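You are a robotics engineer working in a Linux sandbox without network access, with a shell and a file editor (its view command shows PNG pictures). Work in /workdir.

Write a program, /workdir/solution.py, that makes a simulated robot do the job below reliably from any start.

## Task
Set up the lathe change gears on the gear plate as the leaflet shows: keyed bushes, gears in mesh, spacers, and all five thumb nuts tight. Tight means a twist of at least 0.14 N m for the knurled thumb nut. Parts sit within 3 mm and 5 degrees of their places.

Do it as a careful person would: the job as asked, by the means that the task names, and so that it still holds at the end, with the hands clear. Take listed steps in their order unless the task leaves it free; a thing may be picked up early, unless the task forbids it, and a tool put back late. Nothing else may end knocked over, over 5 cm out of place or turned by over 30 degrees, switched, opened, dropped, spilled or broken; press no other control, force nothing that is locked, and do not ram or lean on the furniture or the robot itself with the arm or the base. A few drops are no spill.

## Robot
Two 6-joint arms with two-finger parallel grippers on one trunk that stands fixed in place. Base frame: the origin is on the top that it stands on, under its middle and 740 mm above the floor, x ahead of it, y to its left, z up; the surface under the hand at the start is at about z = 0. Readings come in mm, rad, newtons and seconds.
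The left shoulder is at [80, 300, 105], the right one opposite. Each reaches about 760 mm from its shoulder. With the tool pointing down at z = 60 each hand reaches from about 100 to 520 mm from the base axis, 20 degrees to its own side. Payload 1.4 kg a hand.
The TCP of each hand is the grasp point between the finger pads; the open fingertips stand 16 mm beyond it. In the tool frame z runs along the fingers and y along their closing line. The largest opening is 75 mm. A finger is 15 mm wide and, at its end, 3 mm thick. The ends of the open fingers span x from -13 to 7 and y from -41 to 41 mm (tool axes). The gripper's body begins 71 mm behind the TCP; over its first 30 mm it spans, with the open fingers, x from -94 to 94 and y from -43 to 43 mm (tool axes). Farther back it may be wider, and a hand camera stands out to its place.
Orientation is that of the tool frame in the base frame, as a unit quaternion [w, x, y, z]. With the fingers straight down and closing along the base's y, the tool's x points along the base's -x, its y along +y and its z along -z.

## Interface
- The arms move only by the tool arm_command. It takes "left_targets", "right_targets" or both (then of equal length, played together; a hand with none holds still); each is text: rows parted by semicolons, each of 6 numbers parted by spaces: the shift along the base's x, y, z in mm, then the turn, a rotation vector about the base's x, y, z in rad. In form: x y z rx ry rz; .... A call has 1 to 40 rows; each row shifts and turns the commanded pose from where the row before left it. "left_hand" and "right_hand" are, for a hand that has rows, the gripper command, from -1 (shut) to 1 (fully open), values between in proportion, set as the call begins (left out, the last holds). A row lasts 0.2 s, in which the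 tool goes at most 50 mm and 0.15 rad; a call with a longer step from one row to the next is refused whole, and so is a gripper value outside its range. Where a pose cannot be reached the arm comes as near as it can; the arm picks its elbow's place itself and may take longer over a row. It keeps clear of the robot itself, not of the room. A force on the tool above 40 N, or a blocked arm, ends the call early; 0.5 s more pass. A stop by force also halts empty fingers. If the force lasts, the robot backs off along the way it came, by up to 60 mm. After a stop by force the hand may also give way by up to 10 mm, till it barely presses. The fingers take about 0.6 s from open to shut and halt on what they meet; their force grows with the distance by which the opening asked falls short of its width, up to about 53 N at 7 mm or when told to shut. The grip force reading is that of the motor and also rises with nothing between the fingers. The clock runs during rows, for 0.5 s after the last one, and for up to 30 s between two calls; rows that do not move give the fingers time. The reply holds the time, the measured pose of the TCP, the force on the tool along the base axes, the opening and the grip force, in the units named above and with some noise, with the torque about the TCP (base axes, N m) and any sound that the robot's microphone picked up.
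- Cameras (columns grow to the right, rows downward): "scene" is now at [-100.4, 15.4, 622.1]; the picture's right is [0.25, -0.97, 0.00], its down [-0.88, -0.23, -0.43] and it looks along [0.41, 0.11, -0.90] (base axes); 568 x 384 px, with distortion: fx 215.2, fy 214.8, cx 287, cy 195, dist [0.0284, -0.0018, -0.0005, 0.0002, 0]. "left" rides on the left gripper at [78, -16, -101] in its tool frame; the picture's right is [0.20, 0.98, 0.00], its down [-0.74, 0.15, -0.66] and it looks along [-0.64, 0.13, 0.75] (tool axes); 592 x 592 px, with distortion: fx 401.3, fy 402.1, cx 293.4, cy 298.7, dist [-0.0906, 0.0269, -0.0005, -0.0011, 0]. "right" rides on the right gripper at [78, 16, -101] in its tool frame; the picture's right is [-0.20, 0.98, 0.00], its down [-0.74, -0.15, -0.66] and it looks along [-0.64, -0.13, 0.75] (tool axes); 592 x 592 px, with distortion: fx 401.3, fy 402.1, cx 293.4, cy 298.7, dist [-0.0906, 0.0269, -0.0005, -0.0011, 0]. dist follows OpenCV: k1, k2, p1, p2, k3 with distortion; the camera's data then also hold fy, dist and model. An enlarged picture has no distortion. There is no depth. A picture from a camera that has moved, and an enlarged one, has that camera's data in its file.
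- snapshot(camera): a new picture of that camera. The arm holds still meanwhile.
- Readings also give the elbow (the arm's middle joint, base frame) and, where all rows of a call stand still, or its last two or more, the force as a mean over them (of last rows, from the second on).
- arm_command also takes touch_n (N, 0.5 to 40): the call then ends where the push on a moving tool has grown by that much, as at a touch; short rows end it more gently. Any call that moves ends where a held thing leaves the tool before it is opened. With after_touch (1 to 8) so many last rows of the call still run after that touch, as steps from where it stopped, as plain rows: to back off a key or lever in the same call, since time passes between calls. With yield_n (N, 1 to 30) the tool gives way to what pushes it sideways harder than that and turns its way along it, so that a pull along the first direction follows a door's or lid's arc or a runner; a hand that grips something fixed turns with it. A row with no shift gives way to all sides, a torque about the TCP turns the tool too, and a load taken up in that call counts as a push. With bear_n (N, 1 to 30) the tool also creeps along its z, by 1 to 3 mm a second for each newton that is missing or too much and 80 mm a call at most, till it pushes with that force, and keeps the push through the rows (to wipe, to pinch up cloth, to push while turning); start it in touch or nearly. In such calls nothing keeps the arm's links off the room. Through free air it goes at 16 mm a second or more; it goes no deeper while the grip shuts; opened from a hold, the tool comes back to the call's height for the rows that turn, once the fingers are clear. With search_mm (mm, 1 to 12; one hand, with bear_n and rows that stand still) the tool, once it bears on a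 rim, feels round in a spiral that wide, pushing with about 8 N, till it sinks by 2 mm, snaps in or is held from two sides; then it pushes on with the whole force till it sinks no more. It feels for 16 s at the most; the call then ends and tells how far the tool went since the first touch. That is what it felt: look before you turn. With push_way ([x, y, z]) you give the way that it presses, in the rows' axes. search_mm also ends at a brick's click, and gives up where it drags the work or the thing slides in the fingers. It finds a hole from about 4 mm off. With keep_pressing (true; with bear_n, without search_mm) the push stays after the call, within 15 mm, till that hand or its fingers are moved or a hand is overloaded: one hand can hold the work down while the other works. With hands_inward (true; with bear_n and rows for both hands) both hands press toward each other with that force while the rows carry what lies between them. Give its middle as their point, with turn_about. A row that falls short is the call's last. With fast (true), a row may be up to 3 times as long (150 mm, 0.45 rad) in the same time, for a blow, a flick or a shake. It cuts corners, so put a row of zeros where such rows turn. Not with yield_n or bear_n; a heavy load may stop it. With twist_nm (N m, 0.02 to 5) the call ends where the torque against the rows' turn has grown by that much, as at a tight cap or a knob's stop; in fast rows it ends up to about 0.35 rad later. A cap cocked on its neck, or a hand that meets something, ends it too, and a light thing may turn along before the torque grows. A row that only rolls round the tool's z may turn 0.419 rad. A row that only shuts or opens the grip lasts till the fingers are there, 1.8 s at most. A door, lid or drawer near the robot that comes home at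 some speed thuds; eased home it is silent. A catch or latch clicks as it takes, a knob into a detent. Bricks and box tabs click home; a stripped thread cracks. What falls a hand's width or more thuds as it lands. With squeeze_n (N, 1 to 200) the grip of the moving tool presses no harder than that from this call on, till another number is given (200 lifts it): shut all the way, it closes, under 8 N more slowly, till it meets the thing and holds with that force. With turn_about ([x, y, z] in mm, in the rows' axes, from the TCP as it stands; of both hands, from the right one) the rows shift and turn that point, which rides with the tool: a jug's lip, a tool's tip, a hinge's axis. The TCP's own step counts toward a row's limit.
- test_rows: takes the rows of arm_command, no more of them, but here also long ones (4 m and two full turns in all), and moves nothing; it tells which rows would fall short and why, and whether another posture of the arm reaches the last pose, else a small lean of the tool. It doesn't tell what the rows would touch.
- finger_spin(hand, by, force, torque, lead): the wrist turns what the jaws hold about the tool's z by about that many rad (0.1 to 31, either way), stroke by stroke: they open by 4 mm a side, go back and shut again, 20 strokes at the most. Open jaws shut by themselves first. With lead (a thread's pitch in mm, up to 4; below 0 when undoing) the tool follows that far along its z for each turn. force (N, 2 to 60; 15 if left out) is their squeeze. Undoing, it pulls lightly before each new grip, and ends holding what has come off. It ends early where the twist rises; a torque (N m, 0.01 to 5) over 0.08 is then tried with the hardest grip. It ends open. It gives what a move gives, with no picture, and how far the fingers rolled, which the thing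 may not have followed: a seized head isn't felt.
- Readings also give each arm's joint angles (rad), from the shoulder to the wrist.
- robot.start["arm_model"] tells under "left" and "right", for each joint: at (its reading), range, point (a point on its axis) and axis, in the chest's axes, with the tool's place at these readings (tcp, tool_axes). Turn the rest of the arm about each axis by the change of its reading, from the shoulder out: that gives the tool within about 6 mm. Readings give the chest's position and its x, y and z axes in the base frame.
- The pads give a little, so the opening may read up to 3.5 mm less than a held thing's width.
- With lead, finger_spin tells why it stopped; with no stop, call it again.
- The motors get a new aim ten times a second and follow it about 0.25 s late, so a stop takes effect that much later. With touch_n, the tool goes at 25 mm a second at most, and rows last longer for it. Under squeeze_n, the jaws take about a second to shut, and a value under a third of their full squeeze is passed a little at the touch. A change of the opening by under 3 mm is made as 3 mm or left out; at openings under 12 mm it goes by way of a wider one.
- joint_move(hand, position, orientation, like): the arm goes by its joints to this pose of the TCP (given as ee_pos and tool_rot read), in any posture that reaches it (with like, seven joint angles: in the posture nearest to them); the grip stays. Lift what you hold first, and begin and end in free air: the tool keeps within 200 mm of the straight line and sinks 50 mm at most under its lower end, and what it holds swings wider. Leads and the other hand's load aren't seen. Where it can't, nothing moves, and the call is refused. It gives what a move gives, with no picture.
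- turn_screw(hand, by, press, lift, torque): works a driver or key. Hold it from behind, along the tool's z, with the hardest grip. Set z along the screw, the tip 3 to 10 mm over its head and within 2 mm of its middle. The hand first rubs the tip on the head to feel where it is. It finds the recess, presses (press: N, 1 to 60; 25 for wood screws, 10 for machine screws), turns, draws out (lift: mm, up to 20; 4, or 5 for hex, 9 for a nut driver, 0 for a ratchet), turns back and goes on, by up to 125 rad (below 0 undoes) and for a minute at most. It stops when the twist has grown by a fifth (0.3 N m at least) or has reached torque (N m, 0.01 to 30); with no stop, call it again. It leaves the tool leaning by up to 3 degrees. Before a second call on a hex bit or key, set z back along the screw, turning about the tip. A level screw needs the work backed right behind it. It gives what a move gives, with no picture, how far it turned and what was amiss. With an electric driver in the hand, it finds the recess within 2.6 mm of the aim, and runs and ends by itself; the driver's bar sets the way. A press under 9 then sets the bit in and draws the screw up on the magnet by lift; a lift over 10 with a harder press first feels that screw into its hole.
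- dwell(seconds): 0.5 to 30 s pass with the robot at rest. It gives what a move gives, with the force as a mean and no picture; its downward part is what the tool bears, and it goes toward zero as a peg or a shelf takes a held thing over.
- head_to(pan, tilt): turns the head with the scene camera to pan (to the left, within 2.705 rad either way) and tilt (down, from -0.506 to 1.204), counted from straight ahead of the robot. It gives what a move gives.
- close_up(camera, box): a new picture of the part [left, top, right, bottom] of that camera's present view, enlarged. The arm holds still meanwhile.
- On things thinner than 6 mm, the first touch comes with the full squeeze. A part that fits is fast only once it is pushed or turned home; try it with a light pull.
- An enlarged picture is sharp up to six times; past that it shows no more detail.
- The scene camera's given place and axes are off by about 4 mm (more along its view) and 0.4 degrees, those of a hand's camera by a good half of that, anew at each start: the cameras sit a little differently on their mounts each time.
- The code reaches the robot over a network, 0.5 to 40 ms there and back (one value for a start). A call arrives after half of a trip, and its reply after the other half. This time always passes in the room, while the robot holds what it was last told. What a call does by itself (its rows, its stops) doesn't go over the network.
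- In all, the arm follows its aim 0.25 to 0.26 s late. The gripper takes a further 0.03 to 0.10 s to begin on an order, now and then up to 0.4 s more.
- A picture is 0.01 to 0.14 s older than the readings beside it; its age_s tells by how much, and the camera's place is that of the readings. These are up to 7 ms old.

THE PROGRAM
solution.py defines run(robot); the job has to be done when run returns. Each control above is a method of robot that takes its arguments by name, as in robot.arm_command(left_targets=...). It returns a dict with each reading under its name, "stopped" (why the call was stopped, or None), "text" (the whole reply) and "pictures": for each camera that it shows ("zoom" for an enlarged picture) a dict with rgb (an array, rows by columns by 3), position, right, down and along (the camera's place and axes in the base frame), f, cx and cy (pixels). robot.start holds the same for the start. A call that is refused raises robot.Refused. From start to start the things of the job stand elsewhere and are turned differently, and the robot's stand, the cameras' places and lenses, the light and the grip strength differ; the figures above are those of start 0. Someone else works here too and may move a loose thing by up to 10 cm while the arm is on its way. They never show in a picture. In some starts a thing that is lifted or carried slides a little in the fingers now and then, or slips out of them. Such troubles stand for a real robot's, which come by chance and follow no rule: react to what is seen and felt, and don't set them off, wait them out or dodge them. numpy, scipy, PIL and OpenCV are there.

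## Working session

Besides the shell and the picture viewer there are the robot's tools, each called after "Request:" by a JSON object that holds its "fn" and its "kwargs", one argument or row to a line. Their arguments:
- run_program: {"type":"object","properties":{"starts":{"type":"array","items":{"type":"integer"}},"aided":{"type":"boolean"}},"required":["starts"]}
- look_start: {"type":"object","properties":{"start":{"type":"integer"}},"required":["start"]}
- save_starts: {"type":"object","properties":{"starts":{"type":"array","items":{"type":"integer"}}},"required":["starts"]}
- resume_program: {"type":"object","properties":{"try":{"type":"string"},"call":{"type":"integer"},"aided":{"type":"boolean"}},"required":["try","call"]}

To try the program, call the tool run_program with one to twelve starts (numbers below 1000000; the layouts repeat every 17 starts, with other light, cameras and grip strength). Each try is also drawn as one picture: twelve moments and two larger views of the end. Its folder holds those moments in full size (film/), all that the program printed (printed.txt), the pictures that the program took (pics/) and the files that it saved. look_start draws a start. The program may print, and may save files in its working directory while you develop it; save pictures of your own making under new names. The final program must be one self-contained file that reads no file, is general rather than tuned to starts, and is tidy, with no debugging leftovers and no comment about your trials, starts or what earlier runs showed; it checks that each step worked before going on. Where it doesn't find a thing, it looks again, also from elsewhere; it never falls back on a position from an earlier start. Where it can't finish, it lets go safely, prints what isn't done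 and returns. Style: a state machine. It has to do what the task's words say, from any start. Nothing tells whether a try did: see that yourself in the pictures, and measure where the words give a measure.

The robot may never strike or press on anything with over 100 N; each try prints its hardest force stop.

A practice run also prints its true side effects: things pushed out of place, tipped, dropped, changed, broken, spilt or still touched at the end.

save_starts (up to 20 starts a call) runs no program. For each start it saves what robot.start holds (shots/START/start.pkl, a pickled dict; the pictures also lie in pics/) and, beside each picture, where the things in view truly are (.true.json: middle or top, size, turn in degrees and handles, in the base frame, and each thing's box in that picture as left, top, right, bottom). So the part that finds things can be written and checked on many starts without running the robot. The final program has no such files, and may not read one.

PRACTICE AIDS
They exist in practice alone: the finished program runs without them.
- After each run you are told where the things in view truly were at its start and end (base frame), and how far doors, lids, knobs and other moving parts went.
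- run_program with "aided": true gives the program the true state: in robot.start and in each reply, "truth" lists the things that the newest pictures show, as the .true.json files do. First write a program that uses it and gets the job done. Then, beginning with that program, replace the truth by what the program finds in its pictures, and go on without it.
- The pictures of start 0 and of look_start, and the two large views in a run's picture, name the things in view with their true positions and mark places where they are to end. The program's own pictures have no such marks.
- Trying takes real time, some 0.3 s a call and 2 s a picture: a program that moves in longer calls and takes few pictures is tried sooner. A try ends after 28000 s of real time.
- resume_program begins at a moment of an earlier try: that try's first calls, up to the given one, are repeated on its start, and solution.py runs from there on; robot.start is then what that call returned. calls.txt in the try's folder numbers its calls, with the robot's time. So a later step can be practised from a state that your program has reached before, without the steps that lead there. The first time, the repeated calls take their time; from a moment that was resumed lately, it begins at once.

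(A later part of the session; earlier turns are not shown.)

```bash
cd /workdir; cat src/e_find.py src/f_bench.py src/g_arm.py
```

```text
from d_parts import *
# ---------------------------------------------------------------- finding things

ON_TABLE = [20, 20, 0.1, 1e-4, 1e-4, 0.2]


def straddles(outline, spacing, width):
    """Pairs of points just inside and just outside an outline."""
    pairs = []
    for start, end in zip(outline, np.roll(outline, -1, 0)):
        out = width * unit((end - start)[::-1] * (1, -1))
        points = np.linspace(start, end, int(3.5 + norm(end - start) / spacing))[1:-1]
        pairs += [(point - out, point + out) for point in points]
    return np.array(pairs)


def likely_places(view, pairs, places, yaws, count=4):
    """The poses on the table at which the first point of each pair is darker than the second."""
    grey, back = view.tone.mean(-1), inverse(view.pose)
    centres = apply(back, at_height(places, 0)).astype(np.float32)[:, None, None]
    scores = np.zeros((len(yaws), len(places)))
    for row, yaw in zip(scores, yaws):
        tones = view.sample(view.project(centres + pairs @ (back[:3, :3] @ turn_z(yaw)).T), grey)
        row[:] = np.clip((tones[..., 1, 0] - tones[..., 0, 0]) / 25, -1, 1).mean(1)
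    found = []
    for _ in range(count):
        yaw, place = np.unravel_index(scores.argmax(), scores.shape)
        found.append(upright(*places[place], 0, yaws[yaw]))
        scores[:, norm(places - places[place], axis=1) < 40] = -1
    return found


def fit_on_table(view, shape, guesses):
    fits = [fit_pose([view], [(shape, np.eye(4))], inverse(view.pose) @ guess, ON_TABLE, [12, 9, 7, 5, 3, 2, 1.5])
            for guess in guesses]
    return max(fits, key=lambda fit: (fit.share - 0.3) * fit.count)


def find_plate(view):
    pairs = np.insert(straddles(SQUARE[:4] * PLATE_HALF, 40, 11), 2, 8, axis=2)
    places = grid(np.arange(-100, 700, 12), np.arange(-700, 700, 12))
    guesses = likely_places(view, pairs, places[norm(places, axis=1) < 700], np.arange(0, 180, 6) * DEG)
    return fit_on_table(view, PLATE, [guess @ upright(0, 0, 0, yaw) for guess in guesses for yaw in (0, np.pi)])


def find_leaflet(view, plate):
    pairs = on_leaflet(np.vstack([straddles(outline, 60, 9) for outline in LEAFLET_PRINT]))
    places = apply(plate, grid(np.arange(-400, 400, 10), np.arange(60, 500, 10), [0]))[:, :2]
    yaws = yaw_of(plate) + np.arange(-45, 46, 5) * DEG
    return fit_on_table(view, LEAFLET, likely_places(view, pairs, places, yaws))


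def round_things(view, camera, low, high):
    """Where an enlarged picture shows rings as the parts have them, within a rectangle of the table.

    Each row holds a score and the point where the line of sight meets the height of a gear's face.
    """
    rays = at_height(((SQUARE[:4] + 1) / 2 * view.size - view.centre) / view.focal, 1) @ camera[:3, :3].T
    corners = camera[:2, 3] + rays[:, :2] * (camera[2, 3] - GEAR_HEIGHT) / np.maximum(-rays[:, 2:], 0.01)
    low, high = np.maximum(low, corners.min(0)), np.minimum(high, corners.max(0))
    if (high - low).min() < 20:
        return np.zeros((0, 4))
    lens = np.array([[view.focal[0], 0, view.centre[0]], [0, view.focal[1], view.centre[1]], [0, 0, 1]])
    warp = lens @ (inverse(camera) @ upright(*low, GEAR_HEIGHT))[:3, [0, 1, 3]]
    size, flags = tuple(int(value) for value in high - low), cv2.WARP_INVERSE_MAP | cv2.INTER_LINEAR
    tone = cv2.warpPerspective(view.tone, warp, size, flags=flags, borderMode=cv2.BORDER_REPLICATE)
    doubled = ((cv2.Sobel(tone, -1, 1, 0) + 1j * cv2.Sobel(tone, -1, 0, 1)) ** 2).sum(-1)
    doubled *= cv2.warpPerspective(view.clear, warp, size, flags=flags) / (abs(doubled) + 24.0 ** 2)

    def circle(radius):
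        half = int(radius + 2)
        y, x = np.mgrid[-half:half + 1, -half:half + 1]
        kernel = np.maximum(1 - abs(np.hypot(x, y) - radius), 0) * np.exp(2j * np.arctan2(y, x))
        return sum(cv2.filter2D(np.float32(piece(doubled)), -1, piece(kernel) / abs(kernel).sum())
                   for piece in (np.real, np.imag))

    others = np.max([circle(5.4), circle(13.9)] + [0.25 - circle(teeth) for teeth in (20, 22, 24.5, 27.5)], 0)
    scores = np.maximum(circle(8.05) + others, circle(11.8) + circle(4.4)) / 2
    rows, columns = np.nonzero((scores == ndimage.maximum_filter(scores, 21)) & (scores > 0.42))
    return np.c_[scores[rows, columns], at_height(low + np.c_[columns, rows], GEAR_HEIGHT)]


def locate(view, kind, guess, reach, lean=0.02, blockers=(), trust=0.0):
    """Fits a part near its guessed pose (camera frame). `trust` is that in the guess of its key."""
    group = [(kind.shape, np.eye(4))]
    coarse = max(1.0, 2.5 * guess[2, 3] / view.focal[0])
    phases = np.arange(-3, 3) * np.pi / 3 / kind.teeth if kind.teeth else [0]
    starts = [pose(guess[:3, :3] @ turn_z(phase), guess[:3, 3] * distance)
              for phase in phases for distance in ((0.95, 1, 1.05) if reach > 10 else (1,))]
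    _, frame = max((seek(view, group, start, reach, 0.3 if kind is NUT else 0.6, blockers) for start in starts),
                   key=lambda found: found[0])
    frame = pose(guess[:3, :3] @ turn_z(yaw_of(inverse(guess) @ frame)), frame[:3, 3])

    def fixed(frame):
        return [(shape, pose(turn_z(-yaw_of(inverse(guess) @ frame))) @ place) for shape, place in blockers]

    spread = [9, 9, 9, lean, lean, 0.1 if kind.teeth else 1e-4]
    fit = fit_pose([view], group, frame, spread, np.array([1.5, 1, 0.7]), fixed(frame))
    spin, key = np.eye(4), 0.0
    if kind.keyed:
        yaws = wrap(np.linspace(0, 2 * np.pi, kind.teeth or 120, endpoint=False))
        scores = mark_scores(view, kind.shape, fit.pose, yaws, fixed(fit.pose))
        best = np.argmax(scores - trust * np.minimum(abs(yaws) / 0.25, 1))
        spin, key = pose(turn_z(yaws[best])), scores[best]
    fit = fit_pose([view], group, fit.pose @ spin, spread[:5] + [0.1], coarse * np.array([0.6, 0.4, 0.3]),
                   fixed(fit.pose @ spin), prior=frame @ spin)
    fit.likeness, fit.key = seek(view, group, fit.pose, 0.1, 0.3, fixed(fit.pose))[0], key
    return fit


def onto_height(camera, point, z):
    """Where the line of sight through a point meets a height."""
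    eye = camera[:3, 3]
    return eye + (point - eye) * (z - eye[2]) / (point[2] - eye[2])


def identify(view, camera, point):
    """The kind of part that stands on the table in the line of sight through a point, and its fit."""
    best = []
    for kind in KINDS:
        guess = inverse(camera) @ upright(*onto_height(camera, point, kind.height)[:2])
        phases = np.arange(4) * np.pi / 2 / kind.teeth if kind in GEARS.values() else [0]
        best.append(max((*seek(view, [(kind.shape, np.eye(4))], guess @ pose(turn_z(phase)), 5), kind)
                        for phase in phases) if False else
                    max(((*seek(view, [(kind.shape, np.eye(4))], guess @ pose(turn_z(phase)), 5), kind)
                         for phase in phases), key=lambda found: found[0]))
    return [(kind, locate(view, kind, frame, 1.5)) for _, frame, kind in best]
from e_find import *
# ---------------------------------------------------------------- what stands on the bench

MAST = np.array([(0, 0, 15, 48)] + [(-0.25 * z, 0, z, 36) for z in range(60, 640, 30)], float)
ARM_FOOT_HALF = np.array([37.0, 106.0])
ARM_BASE_RADIUS, ARM_BASE_HEIGHT = 68.0, 150.0


@dataclass(eq=False)
class Part:
    kind: Kind
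    pose: np.ndarray          # in the base frame while it is loose, in the plate's frame on a stud
    tried: list = field(default_factory=list)      # grasps that came to nothing


def outside(*gaps):
    """The distance from a convex body, given those from its pairs of faces."""
    gaps = np.stack(np.broadcast_arrays(*gaps))
    return norm(np.maximum(gaps, 0), axis=0) + np.minimum(gaps.max(0), 0)


class Bench:
    """Knows where things are, and how much room they leave."""

    def __init__(self):
        self.plate = self.leaflet = None
        self.arms, self.loose = [], []
        self.stacks = [[] for _ in STUDS]

    def posts(self, skip=None):
        """Upright cylinders (x, y, radius, height) round the studs and the parts."""
        posts = [(*apply(self.plate, (*stud, 0))[:2], 5, STUD_TOP) for stud in STUDS]
        placed = [(part, self.plate @ part.pose) for stack in self.stacks for part in stack]
        for part, place in placed + [(part, part.pose) for part in self.loose]:
            if part is not skip:
                posts.append((*place[:2, 3], part.kind.radius, place[2, 3] + part.kind.height))
        return np.array(posts)

    def from_plate(self, points):
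        x, y, z = np.moveaxis(abs(apply(inverse(self.plate), points)), -1, 0)
        return np.minimum(outside(x - PLATE_HALF[0], y - PLATE_HALF[1] - 2, z - 11),
                          outside(x - 128, y - 58, z - PLATE_TOP))

    def from_leaflet(self, points):
        x, y, z = np.moveaxis(apply(inverse(self.leaflet), points), -1, 0)
        before = np.maximum(z * np.sin(LEAFLET_LEAN) - y * np.cos(LEAFLET_LEAN), -y)
        above = z - on_leaflet(LEAFLET_SIZE)[2]
        return outside(abs(x) - LEAFLET_SIZE[0] / 2, np.maximum(before, above), y - LEAFLET_DEPTH)

    def from_robot(self, points, mover=None):
        """The distance from the mast, the arms' bases and every arm but the one that moves."""
        balls = np.vstack([MAST] + [arm.balls() + (0, 0, 0, 15) for arm in self.arms if arm is not mover])
        gaps = [(cdist(points.reshape(-1, 3), balls[:, :3]) - balls[:, 3]).min(1).reshape(points.shape[:-1])]
        for arm in self.arms:
            x, y, z = np.moveaxis(abs(points - (*arm.linkage.base, 0)), -1, 0)
            gaps += [outside(np.hypot(x, y) - ARM_BASE_RADIUS, z - ARM_BASE_HEIGHT),
                     outside(x - ARM_FOOT_HALF[0], y - ARM_FOOT_HALF[1], z - 5)]
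        return np.min(gaps, 0)

    def room(self, balls, mover=None, skip=None):
        """For each set of balls, its distance from the nearest thing that stands on the table."""
        points, posts = balls[..., :3], self.posts(skip)
        gaps = np.min([self.from_plate(points), self.from_leaflet(points) - 10,
                       self.from_robot(points, mover)], 0)
        low = points[..., 2] - balls[..., 3] < posts[:, 3].max() + 40
        beside = cdist(points[low, :2], posts[:, :2]) - posts[:, 2]
        gaps[low] = np.minimum(gaps[low], outside(beside, points[low, 2:] - posts[:, 3]).min(1))
        return (gaps - balls[..., 3]).min(-1)

    def blockers(self, skip=None):
        """The parts on the studs as (shape, pose in the plate's frame)."""
        return [(part.kind.shape, part.pose) for stack in self.stacks for part in stack if part is not skip]
from f_bench import *
# ---------------------------------------------------------------- the arms

FINGERTIP = 15.6
FULL_OPENING = 75.0
TRAVEL_ROOM = 16.0
STICKING = np.array([-5, 14, -13, 8, 8, -8]) * 1e-3
FINGER_BACK = np.array([(4.63, 0.12, 15.62), (-5.54, 0.04, 15.55), (-18, 0.03, 1.6), (-45.11, 1.81, -28.79)])
FINGER_FRONT = np.array([(4.63, 0.12, 15.62), (5.28, 2.68, 15.93), (5.58, 7.47, -11.89), (5.95, 18.56, -39.17)])
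FINGER_ROOT = np.array([(6, 1, -12), (6, 26, -56), (6, 26, -72), (6, 1, -72), (-70, 1, -58), (-70, 26, -72)])
FINGER_BALLS = np.array([(x, y, z, radius) for z, y, radius, xs in [
    (14, 1.5, 1.6, (3.2, -0.5, -4.2)), (9, 2.2, 2.8, (2.5, -3, -8.5)), (2, 3, 3.2, (2.5, -6, -14)),
    (-7, 4, 4.5, (1.2, -10, -21)), (-19, 6, 7, (-1, -15, -30)), (-34, 9, 10, (-4, -23, -43)),
    (-56, 13, 17, (-9, -43, -78))] for x in xs])
HAND_BALLS = np.array([(-10, 26, -76, 19), (-10, -26, -76, 19), (-76, 26, -76, 19), (-76, -26, -76, 19),
                       (-48, 0, -105, 38), (-44, 0, -150, 34)], float)
CAMERA_BALLS = np.array([(83, 17, -106, 17), (50, 13, -110, 9), (15, 8, -114, 9)], float)


class Setback(Exception):
    """A step did not work out."""


def finger_points(points, side, opening):
    points = np.array(points)
    points[:, 1] = side * (points[:, 1] + opening / 2)
    return points


def fingers_shape(opening):
    """The outlines of both fingers as the hand's camera sees them, in the tool's frame."""
    shape = Shape((1, 1), 1)
    for side, outline in itertools.product((-1, 1), (FINGER_BACK, FINGER_FRONT)):
        shape.wire(finger_points(outline, side, opening), 1)
    return shape.finish()


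class Linkage:
    """An arm: a swivel, three parallel bends (shoulder, elbow, wrist), a side bend and a roll.

    The methods take one pose or set of angles, or an array of them.
    """

    def __init__(self, model, chest):
        used = norm(model["axis"], axis=1) > 0.5
        swivel, shoulder, elbow, wrist, side, roll = np.array(model["point"])[used] + chest
        axes = unit(np.array(model["axis"])[used])
        tool = pose(nearest_rotation(np.transpose(model["tool_axes"])), np.add(model["tcp"], chest))
        crossing = roll + axes[5] * (axes[5] @ (side - roll))
        self.base = swivel[:2]
        self.crossing = apply(inverse(tool), crossing)
        self.shoulder = np.array([norm(shoulder[:2] - self.base), shoulder[2]])
        self.lengths = norm([elbow - shoulder, wrist - elbow, crossing - wrist], axis=1)
        signs = np.sign([axes[0, 2], 1, 1, 1, axes[4] @ np.cross(crossing - wrist, axes[3]),
                         axes[5] @ tool[:3, 2]])
        travel = np.array(model["range"])[used].T - np.array(model["at"])[used]
        self.low, self.high = np.sort(self.angles(tool) + signs * travel, 0)
        self.low[2] = max(self.low[2], 0.15)

    def angles(self, tool):
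        crossing = tool[..., :3, :3] @ self.crossing + tool[..., :3, 3]
        swivel = heading_of(crossing[..., :2] - self.base)
        outward = np.stack([np.cos(swivel), np.sin(swivel), 0 * swivel], -1)
        x_axis, z_axis = tool[..., :3, 0], tool[..., :3, 2]
        pitch = np.arctan2((z_axis * outward).sum(-1), z_axis[..., 2]) % (2 * np.pi)
        side = np.arcsin(np.clip((z_axis * np.cross(UP, outward)).sum(-1), -1, 1))
        unrolled = outward * np.cos(pitch)[..., None] - UP * np.sin(pitch)[..., None]
        roll = np.arctan2((np.cross(unrolled, x_axis) * z_axis).sum(-1), (unrolled * x_axis).sum(-1))
        upper, lower, last = self.lengths
        out = norm(crossing[..., :2] - self.base, axis=-1) - last * np.sin(pitch) - self.shoulder[0]
        up = crossing[..., 2] - last * np.cos(pitch) - self.shoulder[1]
        elbow = np.arccos(np.clip((out ** 2 + up ** 2 - upper ** 2 - lower ** 2) / (2 * upper * lower), -1, 1))
        lift = np.arctan2(out, up) - np.arctan2(lower * np.sin(elbow), upper + lower * np.cos(elbow))
        return np.stack([swivel, lift, elbow, pitch - lift - elbow, side, roll], -1)

    def skeleton(self, angles):
        """The places of the shoulder, the elbow, the wrist, the last two axes' crossing and their motor."""
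        slants = np.cumsum(angles[..., [1, 2, 3, 3]] * (1, 1, 1, 0) - (0, 0, 0, np.pi / 2), -1)
        links = np.r_[self.lengths, 55][:, None] * np.stack([np.sin(slants), np.cos(slants)], -1)
        out, up = np.moveaxis(self.shoulder + np.cumsum(np.insert(links, 0, 0, axis=-2), -2), -1, 0)
        swivel = angles[..., :1]
        return np.stack([self.base[0] + out * np.cos(swivel), self.base[1] + out * np.sin(swivel), up], -1)

    def tool(self, angles):
        bends = np.stack([angles[..., 0], angles[..., 1:4].sum(-1), -angles[..., 4]], -1)
        rotation = (Rotation.from_euler("ZYX", bends) * Rotation.from_rotvec(angles[..., 5:] * UP)).as_matrix()
        return poses(rotation, self.skeleton(angles)[..., 3, :] - rotation @ self.crossing)

    def balls(self, angles):
        """Balls (x, y, z, radius) that cover the links."""
        mix = np.array([(0.35, 0.65, 0, 0, 0), (0, 1, 0, 0, 0), (0, 0.75, 0.25, 0, 0), (0, 0.5, 0.5, 0, 0),
                        (0, 0.25, 0.75, 0, 0), (0, 0, 1, 0, 0), (0, 0, 0.3, 0.7, 0), (0, 0, 0, 0, 1)])
        centres = mix @ self.skeleton(angles)
        radii = np.array([45, 62, 62, 50, 45, 48, 42, 45.0])[:, None]
        return np.concatenate([centres, np.broadcast_to(radii, centres[..., :1].shape)], -1)

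    def leeway(self, angles):
        """How far the nearest joint is from its end."""
        return np.minimum(angles - self.low, self.high - angles).min(-1)


class Arm:
    """Moves a hand by its true pose, which it learns to tell from the readings as it sees the plate."""

    def __init__(self, robot, side, bench):
        self.robot, self.side, self.bench, self.reply = robot, side, bench, robot.start
        self.linkage = Linkage(robot.start["arm_model"][side], robot.start["chest position"])
        self.aim = self.reading
        self.wide = View(robot.start["pictures"][side])
        self.mount = inverse(self.reading) @ self.wide.pose
        self.held = self.hold = None
        # Unknown: the joints' zeros, the sag of three of them, the base's place and the hand's seat.
        self.errors = np.zeros(18)
        self.doubt = np.diag(np.r_[np.array([1.5, 1, 1.5, 3, 3, 3]) * DEG, [0.7 * DEG] * 3,
                                   5, 5, 1.5, [0.15 * DEG] * 2, [1.0] * 3, 0.15 * DEG] ** 2)

    # ---- readings

    def read(self, name):
        return self.reply[f"{self.side}_{name}"]

    @property
    def reading(self):
        return pose(Rotation.from_quat(np.roll(self.read("tool_rot"), -1)).as_matrix(), self.read("ee_pos"))

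    @property
    def opening(self):
        return self.read("grip_width")

    @property
    def tool(self):
        return self.true_pose(self.reading, self.errors)

    @property
    def camera(self):
        return self.tool @ self.mount

    def angle_errors(self, angles, errors):
        out = norm(self.linkage.skeleton(angles)[..., :2] - self.linkage.base, axis=-1)
        levers = (out[..., [3, 3, 3]] - out[..., :3]) * (1, 1, 3) - (280, 190, 0)
        return errors[:6] + (errors[6:9] * levers / 200) @ np.eye(6)[1:4]

    def true_pose(self, reading, errors):
        angles = self.linkage.angles(reading)
        tool = self.linkage.tool(angles + self.angle_errors(angles, errors))
        return nudge(np.r_[errors[9:14], 0]) @ tool @ nudge(np.r_[errors[14:], 0, 0])

    def angles_for(self, tools):
        """The joints' angles, as they would read, for true poses."""
        base, seat = nudge(np.r_[self.errors[9:14], 0]), nudge(np.r_[self.errors[14:], 0, 0])
        angles = true = self.linkage.angles(inverse(base) @ tools @ inverse(seat))
        for _ in range(3):
            angles = true - self.angle_errors(angles, self.errors)
        return angles

    def reading_for(self, tools):
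        return self.linkage.tool(self.angles_for(tools))

    def learn(self, fit, place):
        """Takes in that a thing which stands at `place` was seen as in `fit`."""
        def miss(errors):
            return step_of(inverse(place) @ self.true_pose(self.reading, errors) @ self.mount @ fit.pose)

        noise = np.linalg.inv(fit.weight + 1e-6 * np.eye(6)) * 9 + np.diag(np.repeat([0.6, 0.15 * DEG], 3) ** 2)
        errors = self.errors
        for _ in range(2):
            now = miss(errors)
            slope = np.transpose([(miss(errors + step) - now) / 1e-4 for step in 1e-4 * np.eye(len(errors))])
            gain = self.doubt @ slope.T @ np.linalg.inv(slope @ self.doubt @ slope.T + noise)
            errors = self.errors - gain @ (now - slope @ (errors - self.errors))
        self.errors, self.doubt = errors, self.doubt - gain @ slope @ self.doubt

    # ---- room

    def balls(self, tools=None, opening=None, loaded=False):
        """Balls that cover the arm and the hand at these poses, and the held part if `loaded`."""
        tools = self.tool if tools is None else tools
        opening = self.opening if opening is None else opening
        hand = [finger_points(FINGER_BALLS, side, opening) for side in (-1, 1)]
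        hand += [HAND_BALLS, CAMERA_BALLS * (1, np.sign(self.mount[1, 3]), 1, 1)]
        if loaded and self.held:
            rims = np.vstack([ring(self.held.kind.radius - 3, 12), ring(self.held.kind.radius / 3, 4)])
            hand.append(carried(self.hold, at_height(at_height(rims, 3), 3)))
        return np.concatenate([carried(tools, np.vstack(hand)), self.linkage.balls(self.linkage.angles(tools))], -2)

    def room(self, tools, opening=None, skip=None, loaded=False):
        """The free distance round the arm at these poses. Only the fingers may come near the table."""
        balls = self.balls(tools, opening, loaded)
        heights = (balls[..., 2] - balls[..., 3])[..., 0 if loaded else 2 * len(FINGER_BALLS):]
        return np.minimum(self.bench.room(balls, self, skip), heights.min(-1))

    def leeway(self, tools):
        return self.linkage.leeway(self.angles_for(tools))

    def postures(self, swivels, radii, heights, tilts, rolls):
        """Tool poses for all combinations of these values, counted from the arm's base."""
        swivel, radius, height, tilt, roll = grid(swivels, radii, heights, tilts, rolls).T
        places = np.c_[self.linkage.base + radius[:, None] * np.c_[np.cos(swivel), np.sin(swivel)], height]
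        return hand_poses(places, swivel + roll, tilt)

    def route(self, goal):
        """True poses along a way of the joints to the goal that keeps clear of everything."""
        ends = np.array([self.true_pose(self.aim, self.errors), goal])
        first, last = self.linkage.angles(ends)
        margin = TRAVEL_ROOM if self.errors.any() else 2.5 * TRAVEL_ROOM
        end_balls, end_rooms = self.balls(ends), self.room(ends, loaded=True)

        def free(tools):
            away = norm(self.balls(tools)[:, None] - end_balls, axis=-1).mean(-1)
            needed = np.minimum((end_rooms - 2 + 0.15 * away).min(-1), margin)
            return self.room(tools, loaded=True) >= needed

        def between(start, end):
            count = int(abs(end - start) @ (500, 500, 350, 250, 200, 130) / 10) + 2
            return self.linkage.tool(np.linspace(start, end, count))

        if free(between(first, last)).all():
            return between(first, last)
        stops = np.vstack([[raised(end, height) for end in ends for height in (20, 45, 80)],
                           self.postures(np.linspace(first[0], last[0], 4), [190, 250, 320, 400, 500],
                                         [115, 160, 220], [0, 0.4], [first[5], -first[5], -last[5], 0])])
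        stops = stops[self.leeway(stops) > 0.03]
        nodes = np.vstack([first, last, self.linkage.angles(stops[free(stops)])])
        weighted = nodes * (1.5, 1.5, 1, 0.7, 0.7, 0.7)
        costs = cdist(weighted, weighted) + 0.05
        for _ in range(400):
            lengths, parents = dijkstra(costs, indices=1, return_predecessors=True)
            if np.isinf(lengths[0]):
                break
            node, legs = 0, []
            while node != 1 and free(leg := between(nodes[node], nodes[parents[node]])).all():
                node, legs = parents[node], legs + [leg]
            if node == 1:
                return np.vstack(legs)
            costs[node, parents[node]] = costs[parents[node], node] = 0
        raise Setback(f"the {self.side} arm finds no free way")

    # ---- motion

    def rows(self, readings):
        steps = [offset(after, before) for before, after in zip([self.aim, *readings], readings)]
        return {f"{self.side}_targets": ";".join(" ".join(f"{value:.5f}" for value in step) for step in steps)}

    def play(self, readings, **options):
        """Sends the hand through poses (as they would read), one a row. Gives the reason of a stop."""
        for first in range(0, len(readings), 40):
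            batch = readings[first:first + 40]
            self.reply = self.robot.arm_command(**self.rows(batch), **options)
            self.aim = batch[-1]
            if self.reply["stopped"] or "out of reach" in self.reply["text"]:
                self.aim = self.reading
                return self.reply["stopped"] or "out of reach"
        return None

    def follow(self, readings, **options):
        if stop := self.play(readings, **options):
            raise Setback(f"the {self.side} arm did not get through: {stop}")

    def can_reach(self, tool):
        """Whether the robot would let the hand go straight to this pose."""
        return "fall short" not in self.robot.test_rows(**self.rows(self.line(tool, 15)[:40]))["text"]

    def travel(self, goal):
        readings = self.reading_for(self.route(goal))
        steps = np.array([offset(after, before) for before, after in zip(readings, readings[1:])])
        shares = np.maximum(norm(steps[:, :3], axis=1) / 42, norm(steps[:, 3:], axis=1) / 0.145)
        chosen, spent = [], 0.0
        for reading, share in zip(readings, shares):
            if spent + share > 1:
                chosen.append(reading)
                spent = 0.0
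            spent += share
        self.follow(chosen + [readings[-1]])

    def line(self, tool, pace):
        """Readings along a straight way to a true pose, `pace` mm apart at most."""
        way = offset(self.reading_for(tool), self.aim)
        count = int(max(norm(way[:3]) / pace, norm(way[3:]) / min(pace / 60, 0.1))) + 1
        return [shifted(self.aim, way * (row + 1) / count) for row in range(count)]

    def shaken(self, readings, strengths):
        """The poses with a to and fro of the joints laid over them, which undoes their sticking."""
        shakes = np.outer(strengths * (-1.0) ** np.arange(len(readings)), STICKING)
        angles = self.linkage.angles(np.array(readings)) + shakes
        return list(self.linkage.tool(np.clip(angles, self.linkage.low + 0.003, self.linkage.high - 0.003)))

    def move(self, tool, pace=15.0):
        self.follow(self.line(tool, pace))

    def settle(self, tool, within=0.6):
        """Brings the hand to a pose in free air as exactly as it can be done."""
        for _ in range(4):
            way = self.line(tool, 12)
            self.follow(way[:-1] + self.shaken([way[-1]] * 10, np.r_[np.linspace(2, 0.5, 9), 0]))
            miss = offset(self.reading, self.aim)
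            self.aim = shifted(self.aim, miss * (1.0 if norm(miss[:3]) > 2 else 0.6))
            if norm(miss[:2]) < within and abs(miss[2]) < 1.5 * within and norm(miss[3:]) < within * DEG:
                break

    def glide(self, tool, pace=1.5):
        """Moves slowly and without sticking, so that the hand follows the line and gives way easily."""
        way = self.line(tool, pace)
        self.follow(self.shaken(way + [way[-1]] * 4, np.r_[np.full(len(way), 1.5), 1.2, 0.9, 0.6, 0]))

    def grip(self, opening, force=200):
        share = 2 * min(opening, FULL_OPENING) / FULL_OPENING - 1
        self.play([self.aim], squeeze_n=force, **{f"{self.side}_hand": share})

    # ---- pictures

    def look(self, at=None, radius=0.0):
        """A picture with the fingers masked; enlarged round the point `at` if that is given."""
        if at is None:
            view = View(self.robot.snapshot(camera=self.side)["pictures"][self.side])
        else:
            box = self.wide.box_round(apply(inverse(self.camera), at), radius)
            view = View(self.robot.close_up(camera=self.side, box=box)["pictures"]["zoom"])
        margin = int(view.focal[0] / 80) + 1
        tip = np.vstack([FINGER_BACK[:3], FINGER_FRONT[:3]])
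        rest = np.vstack([FINGER_BACK[2:], FINGER_FRONT[2:], FINGER_ROOT])
        for side, points in itertools.product((-1, 1), (tip, rest)):
            pixels = view.project(apply(inverse(self.mount), finger_points(points, side, self.opening)))
            hull = cv2.convexHull(np.round(pixels).astype(np.int32))
            cv2.fillConvexPoly(view.clear, hull, 0)
            cv2.polylines(view.clear, [hull], True, 0, margin)
        return view

    def find_mount(self):
        """Finds where the camera really sits from how it sees the fingers."""
        box = [int(value) for value in np.tile(self.wide.size, 2) * (0.24, 0.26, 0.76, 0.78)]
        views = [View(self.robot.snapshot(camera=self.side)["pictures"][self.side]),
                 View(self.robot.close_up(camera=self.side, box=box)["pictures"]["zoom"])]
        fit = fit_pose(views, [(fingers_shape(self.opening), np.eye(4))], inverse(self.mount),
                       [3] * 3 + [0.2 * DEG] * 3, [6, 5, 4, 3, 2, 1.5, 1, 0.6, 0.4])
        note('mount', self.side, fit.share, deg(offset(inverse(fit.pose), self.mount)))  #D
        if fit.share > 0.6:
            self.mount = inverse(fit.pose)
        return fit.share > 0.6
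```

```bash
cd /workdir; cat dev/util.py dev/rec.py dev/m1.py; cat dev/sk.py; cat solution.py; cat mont.py
```

```text
import sys,json,pickle,glob,os,time
sys.path[:0]=['/workdir/src','/workdir/dev']
from c_vision import *
np.set_printoptions(precision=2,suppress=True,linewidth=200)
I=np.eye(4)
def deg(x): return np.r_[x[:3],x[3:]/DEG]
def pic(f):
    p=json.load(open(f[:-4]+'.json'));p['rgb']=cv2.imread(f)[:,:,::-1];return p
def vw(f): return View(pic(f))
def start(i): return pickle.load(open(f'/workdir/shots/{i}/start.pkl','rb'))
def canvas(view,k=2): return cv2.resize((255*(view.rgb[:,:,::-1]/255.)**.7).astype('u1'),None,fx=k,fy=k,interpolation=cv2.INTER_CUBIC)
def dots(im,u,k=2,col=(0,0,255),r=14):
    for a in u: cv2.circle(im,tuple(np.round(((a+.5)*k-.5)*16).astype(int)),r,col,-1,cv2.LINE_AA,4)
    return im
def draw(view,group,frame,blockers=(),k=2,col=(0,0,255),im=None):
    if im is None: im=canvas(view,k)
    P,W,M=visible_edges(group,frame,blockers);u=view.project(apply(frame,P))
    return dots(im,u[view.shows(u)],k,col)
def sheet(ims,cols,f='/workdir/tmp/m.png'):
    h=max(i.shape[0] for i in ims);w=max(i.shape[1] for i in ims)
    W=np.zeros((h*((len(ims)+cols-1)//cols),w*cols,3),'u1')
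    for j,i in enumerate(ims): W[j//cols*h:j//cols*h+i.shape[0],j%cols*w:j%cols*w+i.shape[1]]=i
    cv2.imwrite(f,W)
import pickle,time,numpy as np
np.set_printoptions(precision=2,suppress=True,linewidth=200)
class Spy:
    """records calls; passes through"""
    def __init__(s,robot):
        s._r=robot;s.start=robot.start;s.Refused=robot.Refused;s.n=0;s.f=open('log.txt','w');s.calls=open('replies.txt','w');s.clock=0
    def P(s,*a): print('[%d %.0fs]'%(s.n,s.clock),*a,file=s.f,flush=True)
    def __getattr__(s,name):
        def f(**k):
            s.n+=1;r=getattr(s._r,name)(**k);s.clock=r.get('clock',s.clock)
            print('==',s.n,name,{a:(b if len(str(b))<60 else str(b)[:40]+'..%d'%(str(b).count(';')+1)) for a,b in k.items()},'\n'+r['text'],file=s.calls,flush=True)
            extra=[l for l in r['text'].split('\n') if not l.startswith(('clock','left_','right_','chest','head pan','left joints allow','right joints allow','taken')) and 'times; it has' not in l]
            if extra or r['stopped']: s.P('   !',name,extra,r['stopped'])
            return r
        return f
from util import *
from g_arm import *
class R: pass
fix=pickle.load(open('fix.pkl','rb'))
for i in range(17):
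    r=R();r.start=start(i);b=Bench();b.plate,b.leaflet=fix[i];b.arms=[Arm(r,h,b) for h in('left','right')]
    a=b.arms[0]
    if i==0: print(a.linkage.low,a.linkage.high,a.linkage.angles(a.reading),offset(a.tool,a.reading))
    o=[]
    for a,s in zip(b.arms,(1,-1)):
        t=time.time();g=a.postures([s*2.2],[280],[130],[0],[0])[0]
        try: w=a.route(g);o+=['room %.0f n=%d min %.0f %.1fs'%(a.room(a.tool[None],loaded=True)[0],len(w),a.room(w,loaded=True).min(),time.time()-t)]
        except Setback as e: o+=[a.room(a.tool[None],loaded=True),e]
    print(i,o)
import sys; sys.path[:0]=['/workdir/src']
from f_arm import *
from rec import *
I=np.eye(4)
def deg(x): return np.r_[x[:3],x[3:]/DEG]
def find(arm,kind,guess,reach,lean,blockers=(),key=True):
    v=arm.look(apply(guess,[0,0,kind.height/2]),max(kind.radius,kind.height*.8)+reach+4)
    G=[(kind.shape,I)];F0=inverse(arm.camera)@guess
    yaws=np.arange(-3,3)*2*np.pi/6/kind.teeth if kind.teeth else [0]
    sc,F=max((seek(v,G,pose(F0@pose(turn_z(a)),F0[:3,3]*m),reach,.3 if kind is NUT else .6) for a in yaws for m in ((.96,1,1.04) if reach>10 else (1,))),key=lambda x:x[0])
    pr=pose(F0@pose(turn_z(yaw_of(inverse(F0)@F))),F[:3,3])
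    f=fit_pose([v],G,pr,[9,9,9,lean,lean,.1 if kind.teeth else 1e-4],[1.5,1,.7])
    ms=np.zeros(1);F=f.pose
    if kind.keyed:
        yaws=np.arange(kind.teeth or 120)*2*np.pi/(kind.teeth or 120)
        if not key: yaws=yaws[abs(wrap(yaws))<.35]
        ms=mark_scores(v,kind.shape,f.pose,yaws);F=f.pose@pose(turn_z(yaws[ms.argmax()]))
    f=fit_pose([v],G,F,[9,9,9,lean,lean,.1],[.6,.4,.3])
    arm.robot.P('  find',kind.name,'%.2f %.2f %.2f'%(sc,f.share,ms.max()),'vs guess',deg(offset(arm.camera@f.pose,guess)))
    return f
def down(arm,x,y,z,roll=0):
    return pose(turn_z(np.arctan2(y-arm.linkage.base[1],x-arm.linkage.base[0])+roll)@FINGERS_DOWN,(x,y,z))
def see_plate(arm,plate,reach=3,blockers=()):
    v=arm.look();G=[(PLATE,I)];F=inverse(arm.camera)@plate
    if reach>5: F=max((seek(v,G,pose(turn_z(a))@F,reach,1.5) for a in np.arange(-6,7,1.5)*DEG),key=lambda x:x[0])[1]
    f=fit_pose([v],G,F,[reach]*3+[reach/200]*3,([6,4,3] if reach>5 else [])+[2,1.5,1,.7,.5],blockers)
    arm.robot.P('  plate %.2f'%f.share,f.count,deg(step_of(inverse(plate)@arm.camera@f.pose)),'sd',deg(np.sqrt(np.diag(np.linalg.inv(f.weight+1e-9*np.eye(6))))))
    return f
def hop(arm,T,z=115):
    a=arm.tool.copy();a[2,3]=z;b=T.copy();b[2,3]=z;arm.move(a,b,T)
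def pick(arm,kind,x,y,rel=None,force=200):
    """rel: yaw of tool minus yaw of key"""
    P=arm.robot.P
    arm.grip(min(75,kind.width+20))
    hop(arm,down(arm,x,y,kind.height+40))
    f=find(arm,kind,upright(x,y),20,.03);W=arm.camera@f.pose;yaw=yaw_of(W)
    arm.learn(f,upright(x,y,0,yaw),[2,2,.5,.005,.005,1])
    W=arm.camera@f.pose
    T=down(arm,*W[:2,3],0) if rel is None else pose(turn_z(yaw+rel)@FINGERS_DOWN,(*W[:2,3],0))
    P('leeway',arm.linkage.leeway(T))
    arm.settle(raised(T,kind.height+24),pace=25,within=2)
    f=find(arm,kind,W,4,.02,key=False);W=arm.camera@f.pose
    T[:3,3]=W[:3,3]+UP*(kind.tips+16)
    arm.glide(T,3);P('at grasp',deg(offset(arm.tool,T)),arm.read('wrist_force'))
    arm.grip(0,force);P('gripped',arm.opening,arm.read('grasp_force'),deg(offset(arm.tool,T)))
    H=inverse(arm.tool)@W
    arm.move(raised(T,40),pace=15)
    f=find(arm,kind,arm.tool@H,3,.05,key=False);H=arm.mount@f.pose
    P('held',arm.opening,deg(step_of(pose(FINGERS_DOWN)@H)),H[:2,2]/DEG)
    return H
def lower(arm,kind,H,plate,i,z0,z1,yaw,step=3,blk=()):
    P=arm.robot.P
    goal=lambda z:plate@upright(*STUDS[i],z,yaw)@inverse(H)
    hop(arm,goal(z0+6));arm.settle(goal(z0+3),within=2)
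    for k in range(2):
        plate=arm.camera@see_plate(arm,plate,3,[(kind.shape,inverse(plate)@arm.tool@H)]+list(blk)).pose
        H=arm.mount@find(arm,kind,arm.tool@H,1.5,.03,key=False).pose
        P('over',deg(offset(inverse(plate)@arm.tool@H,upright(*STUDS[i],z0+3,yaw))))
        if k==0: arm.settle(goal(z0+3),within=.5)
    for z in np.r_[np.arange(z0+3-step,z1,-step),z1-1,z1-4]:
        arm.glide(goal(z),1)
        P('z %.1f'%z,deg(offset(arm.tool,goal(z))),arm.read('wrist_force'),arm.opening)
    p2=arm.camera@see_plate(arm,plate,3,[(kind.shape,inverse(plate)@arm.tool@H)]+list(blk)).pose
    H2=arm.mount@find(arm,kind,arm.tool@H,3,.03,key=False).pose
    P('end',deg(offset(inverse(p2)@arm.tool@H2,upright(*STUDS[i],z1,yaw))))
    return plate
def release(arm,kind,plate,i,z,yaw):
    arm.glide(arm.tool,2);arm.grip(kind.width+10);arm.glide(raised(arm.tool,36),4)
    arm.grip(75)
    p2=arm.camera@see_plate(arm,plate,3,[(kind.shape,upright(*STUDS[i],z,yaw))]).pose
    W=inverse(p2)@arm.camera@find(arm,kind,p2@upright(*STUDS[i],z,yaw),3,.01).pose
    arm.robot.P('released',deg(offset(W,upright(*STUDS[i],z,yaw))));return W
import sys; sys.path[:0]=['/workdir/dev','/workdir/src']
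from sk import *
def run(robot):
    r=Spy(robot);P=r.P
    L,R=Arm(r,'left'),Arm(r,'right')
    def polar(a,ang,rad,z,roll=0): return down(a,*(a.linkage.base+rad*np.array([np.cos(ang),np.sin(ang)])),z,roll)
    L.move(*[polar(L,a,240,120) for a in (0,.5,1,1.5,2)])
    sc=View(r.snapshot(camera='scene')['pictures']['scene'])
    c=np.array([330,40,260.]);out=[]
    R.move(polar(R,0,260,150),polar(R,.8,260,150))
    z=unit(np.array([.31,.95,0]));d=unit(c-90*z-sc.pose[:3,3]);z=unit(z-d*(z@d))
    for name,Rs in (('y',[np.c_[np.cross(s*d,z),s*d,z] for s in(1,-1)]),('x',[np.c_[s*d,np.cross(z,s*d),z] for s in(1,-1)])):
        T=max((pose(x,c) for x in Rs),key=R.linkage.leeway);P(name,R.linkage.leeway(T))
        R.move(T)
        for g in (75,0):
            R.grip(g)
            u=sc.project(apply(inverse(sc.pose),apply(T,[-20,0,-110])))
            p=r.close_up(camera='scene',box=[int(x) for x in np.r_[u-(80,54),u+(80,54)]])['pictures']['zoom']
            out.append((p,R.reading,g))
    R.grip(50)
    R.move(polar(R,.8,260,150))
    def test(a,T,tag):
        rows=';'.join(' '.join('%.4f'%x for x in offset(q,p)) for p,q in zip([a.aim]+T,T))
        t=robot.test_rows(**{a.side+'_targets':rows})
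        P(tag,'%.2f'%a.linkage.leeway(T[-1]),t['text'][:330].replace('\n',' | '),[k for k in t if k not in('text','pictures','stopped','truth')])
    for rad in (140,120,100,80):
        for roll in (0,1.6): test(R,[polar(R,.8,200,100,roll),polar(R,.8,rad,60,roll),polar(R,.8,rad,19,roll)],f'own {rad} {roll}')
    for dist in (140,120,100,80,60):
        for roll in (-1.6,0,1.6): test(R,[down(R,200,-50,100,roll),down(R,dist,0,60,roll),down(R,dist,0,19,roll)],f'mast {dist} {roll}')
    R.move(*[polar(R,a,240,120) for a in (.5,0,-.5,-1,-1.5,-2)])
    tiles=[]
    for pan in (0,-1.2,1.2):
        r.head_to(pan=pan,tilt=1.2)
        tiles.append(r.snapshot(camera='scene')['pictures']['scene'])
    r.head_to(pan=0,tilt=1.2)
    for x in range(4):
        for y in range(4):
            tiles.append(r.close_up(camera='scene',box=[x*136,y*92,x*136+160,y*92+108])['pictures']['zoom'])
    pickle.dump((out,tiles,L.reading,R.reading),open('out.pkl','wb'))
import sys
from PIL import Image, ImageDraw
def mont(files,out,cols=3,scale=1.0,label=True):
    ims=[Image.open(f).convert('RGB') for f in files]
    ims=[im.resize((int(im.width*scale),int(im.height*scale)),Image.LANCZOS) for im in ims]
    w=max(i.width for i in ims);h=max(i.height for i in ims)
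    rows=(len(ims)+cols-1)//cols
    W=Image.new('RGB',(w*cols,h*rows))
    for j,im in enumerate(ims):
        W.paste(im,((j%cols)*w,(j//cols)*h))
        if label: ImageDraw.Draw(W).text(((j%cols)*w+2,(j//cols)*h+2),files[j].split('/')[-1],fill=(255,255,0))
    W.save(out)
if __name__=='__main__':
    mont(sys.argv[4:],sys.argv[1],int(sys.argv[2]),float(sys.argv[3]))
```

```bash
cd /workdir; ls shots/3 shots/3/pics; python3 mont.py tmp/m.png 3 1.0 shots/3/pics/000_scene.png shots/4/pics/000_scene.png shots/10/pics/000_scene.png shots/13/pics/000_scene.png shots/16/pics/000_scene.png shots/2/pics/000_scene.png; python3 mont.py tmp/m2.png 3 0.8 shots/3/pics/000_left.png shots/4/pics/000_right.png shots/10/pics/000_left.png shots/13/pics/000_right.png shots/16/pics/000_right.png shots/2/pics/000_left.png
```

```text
shots/3:
pics
start.pkl

shots/3/pics:
000_left.json
000_left.png
000_left.true.json
000_right.json
000_right.png
000_right.true.json
000_scene.json
000_scene.png
000_scene.true.json
```

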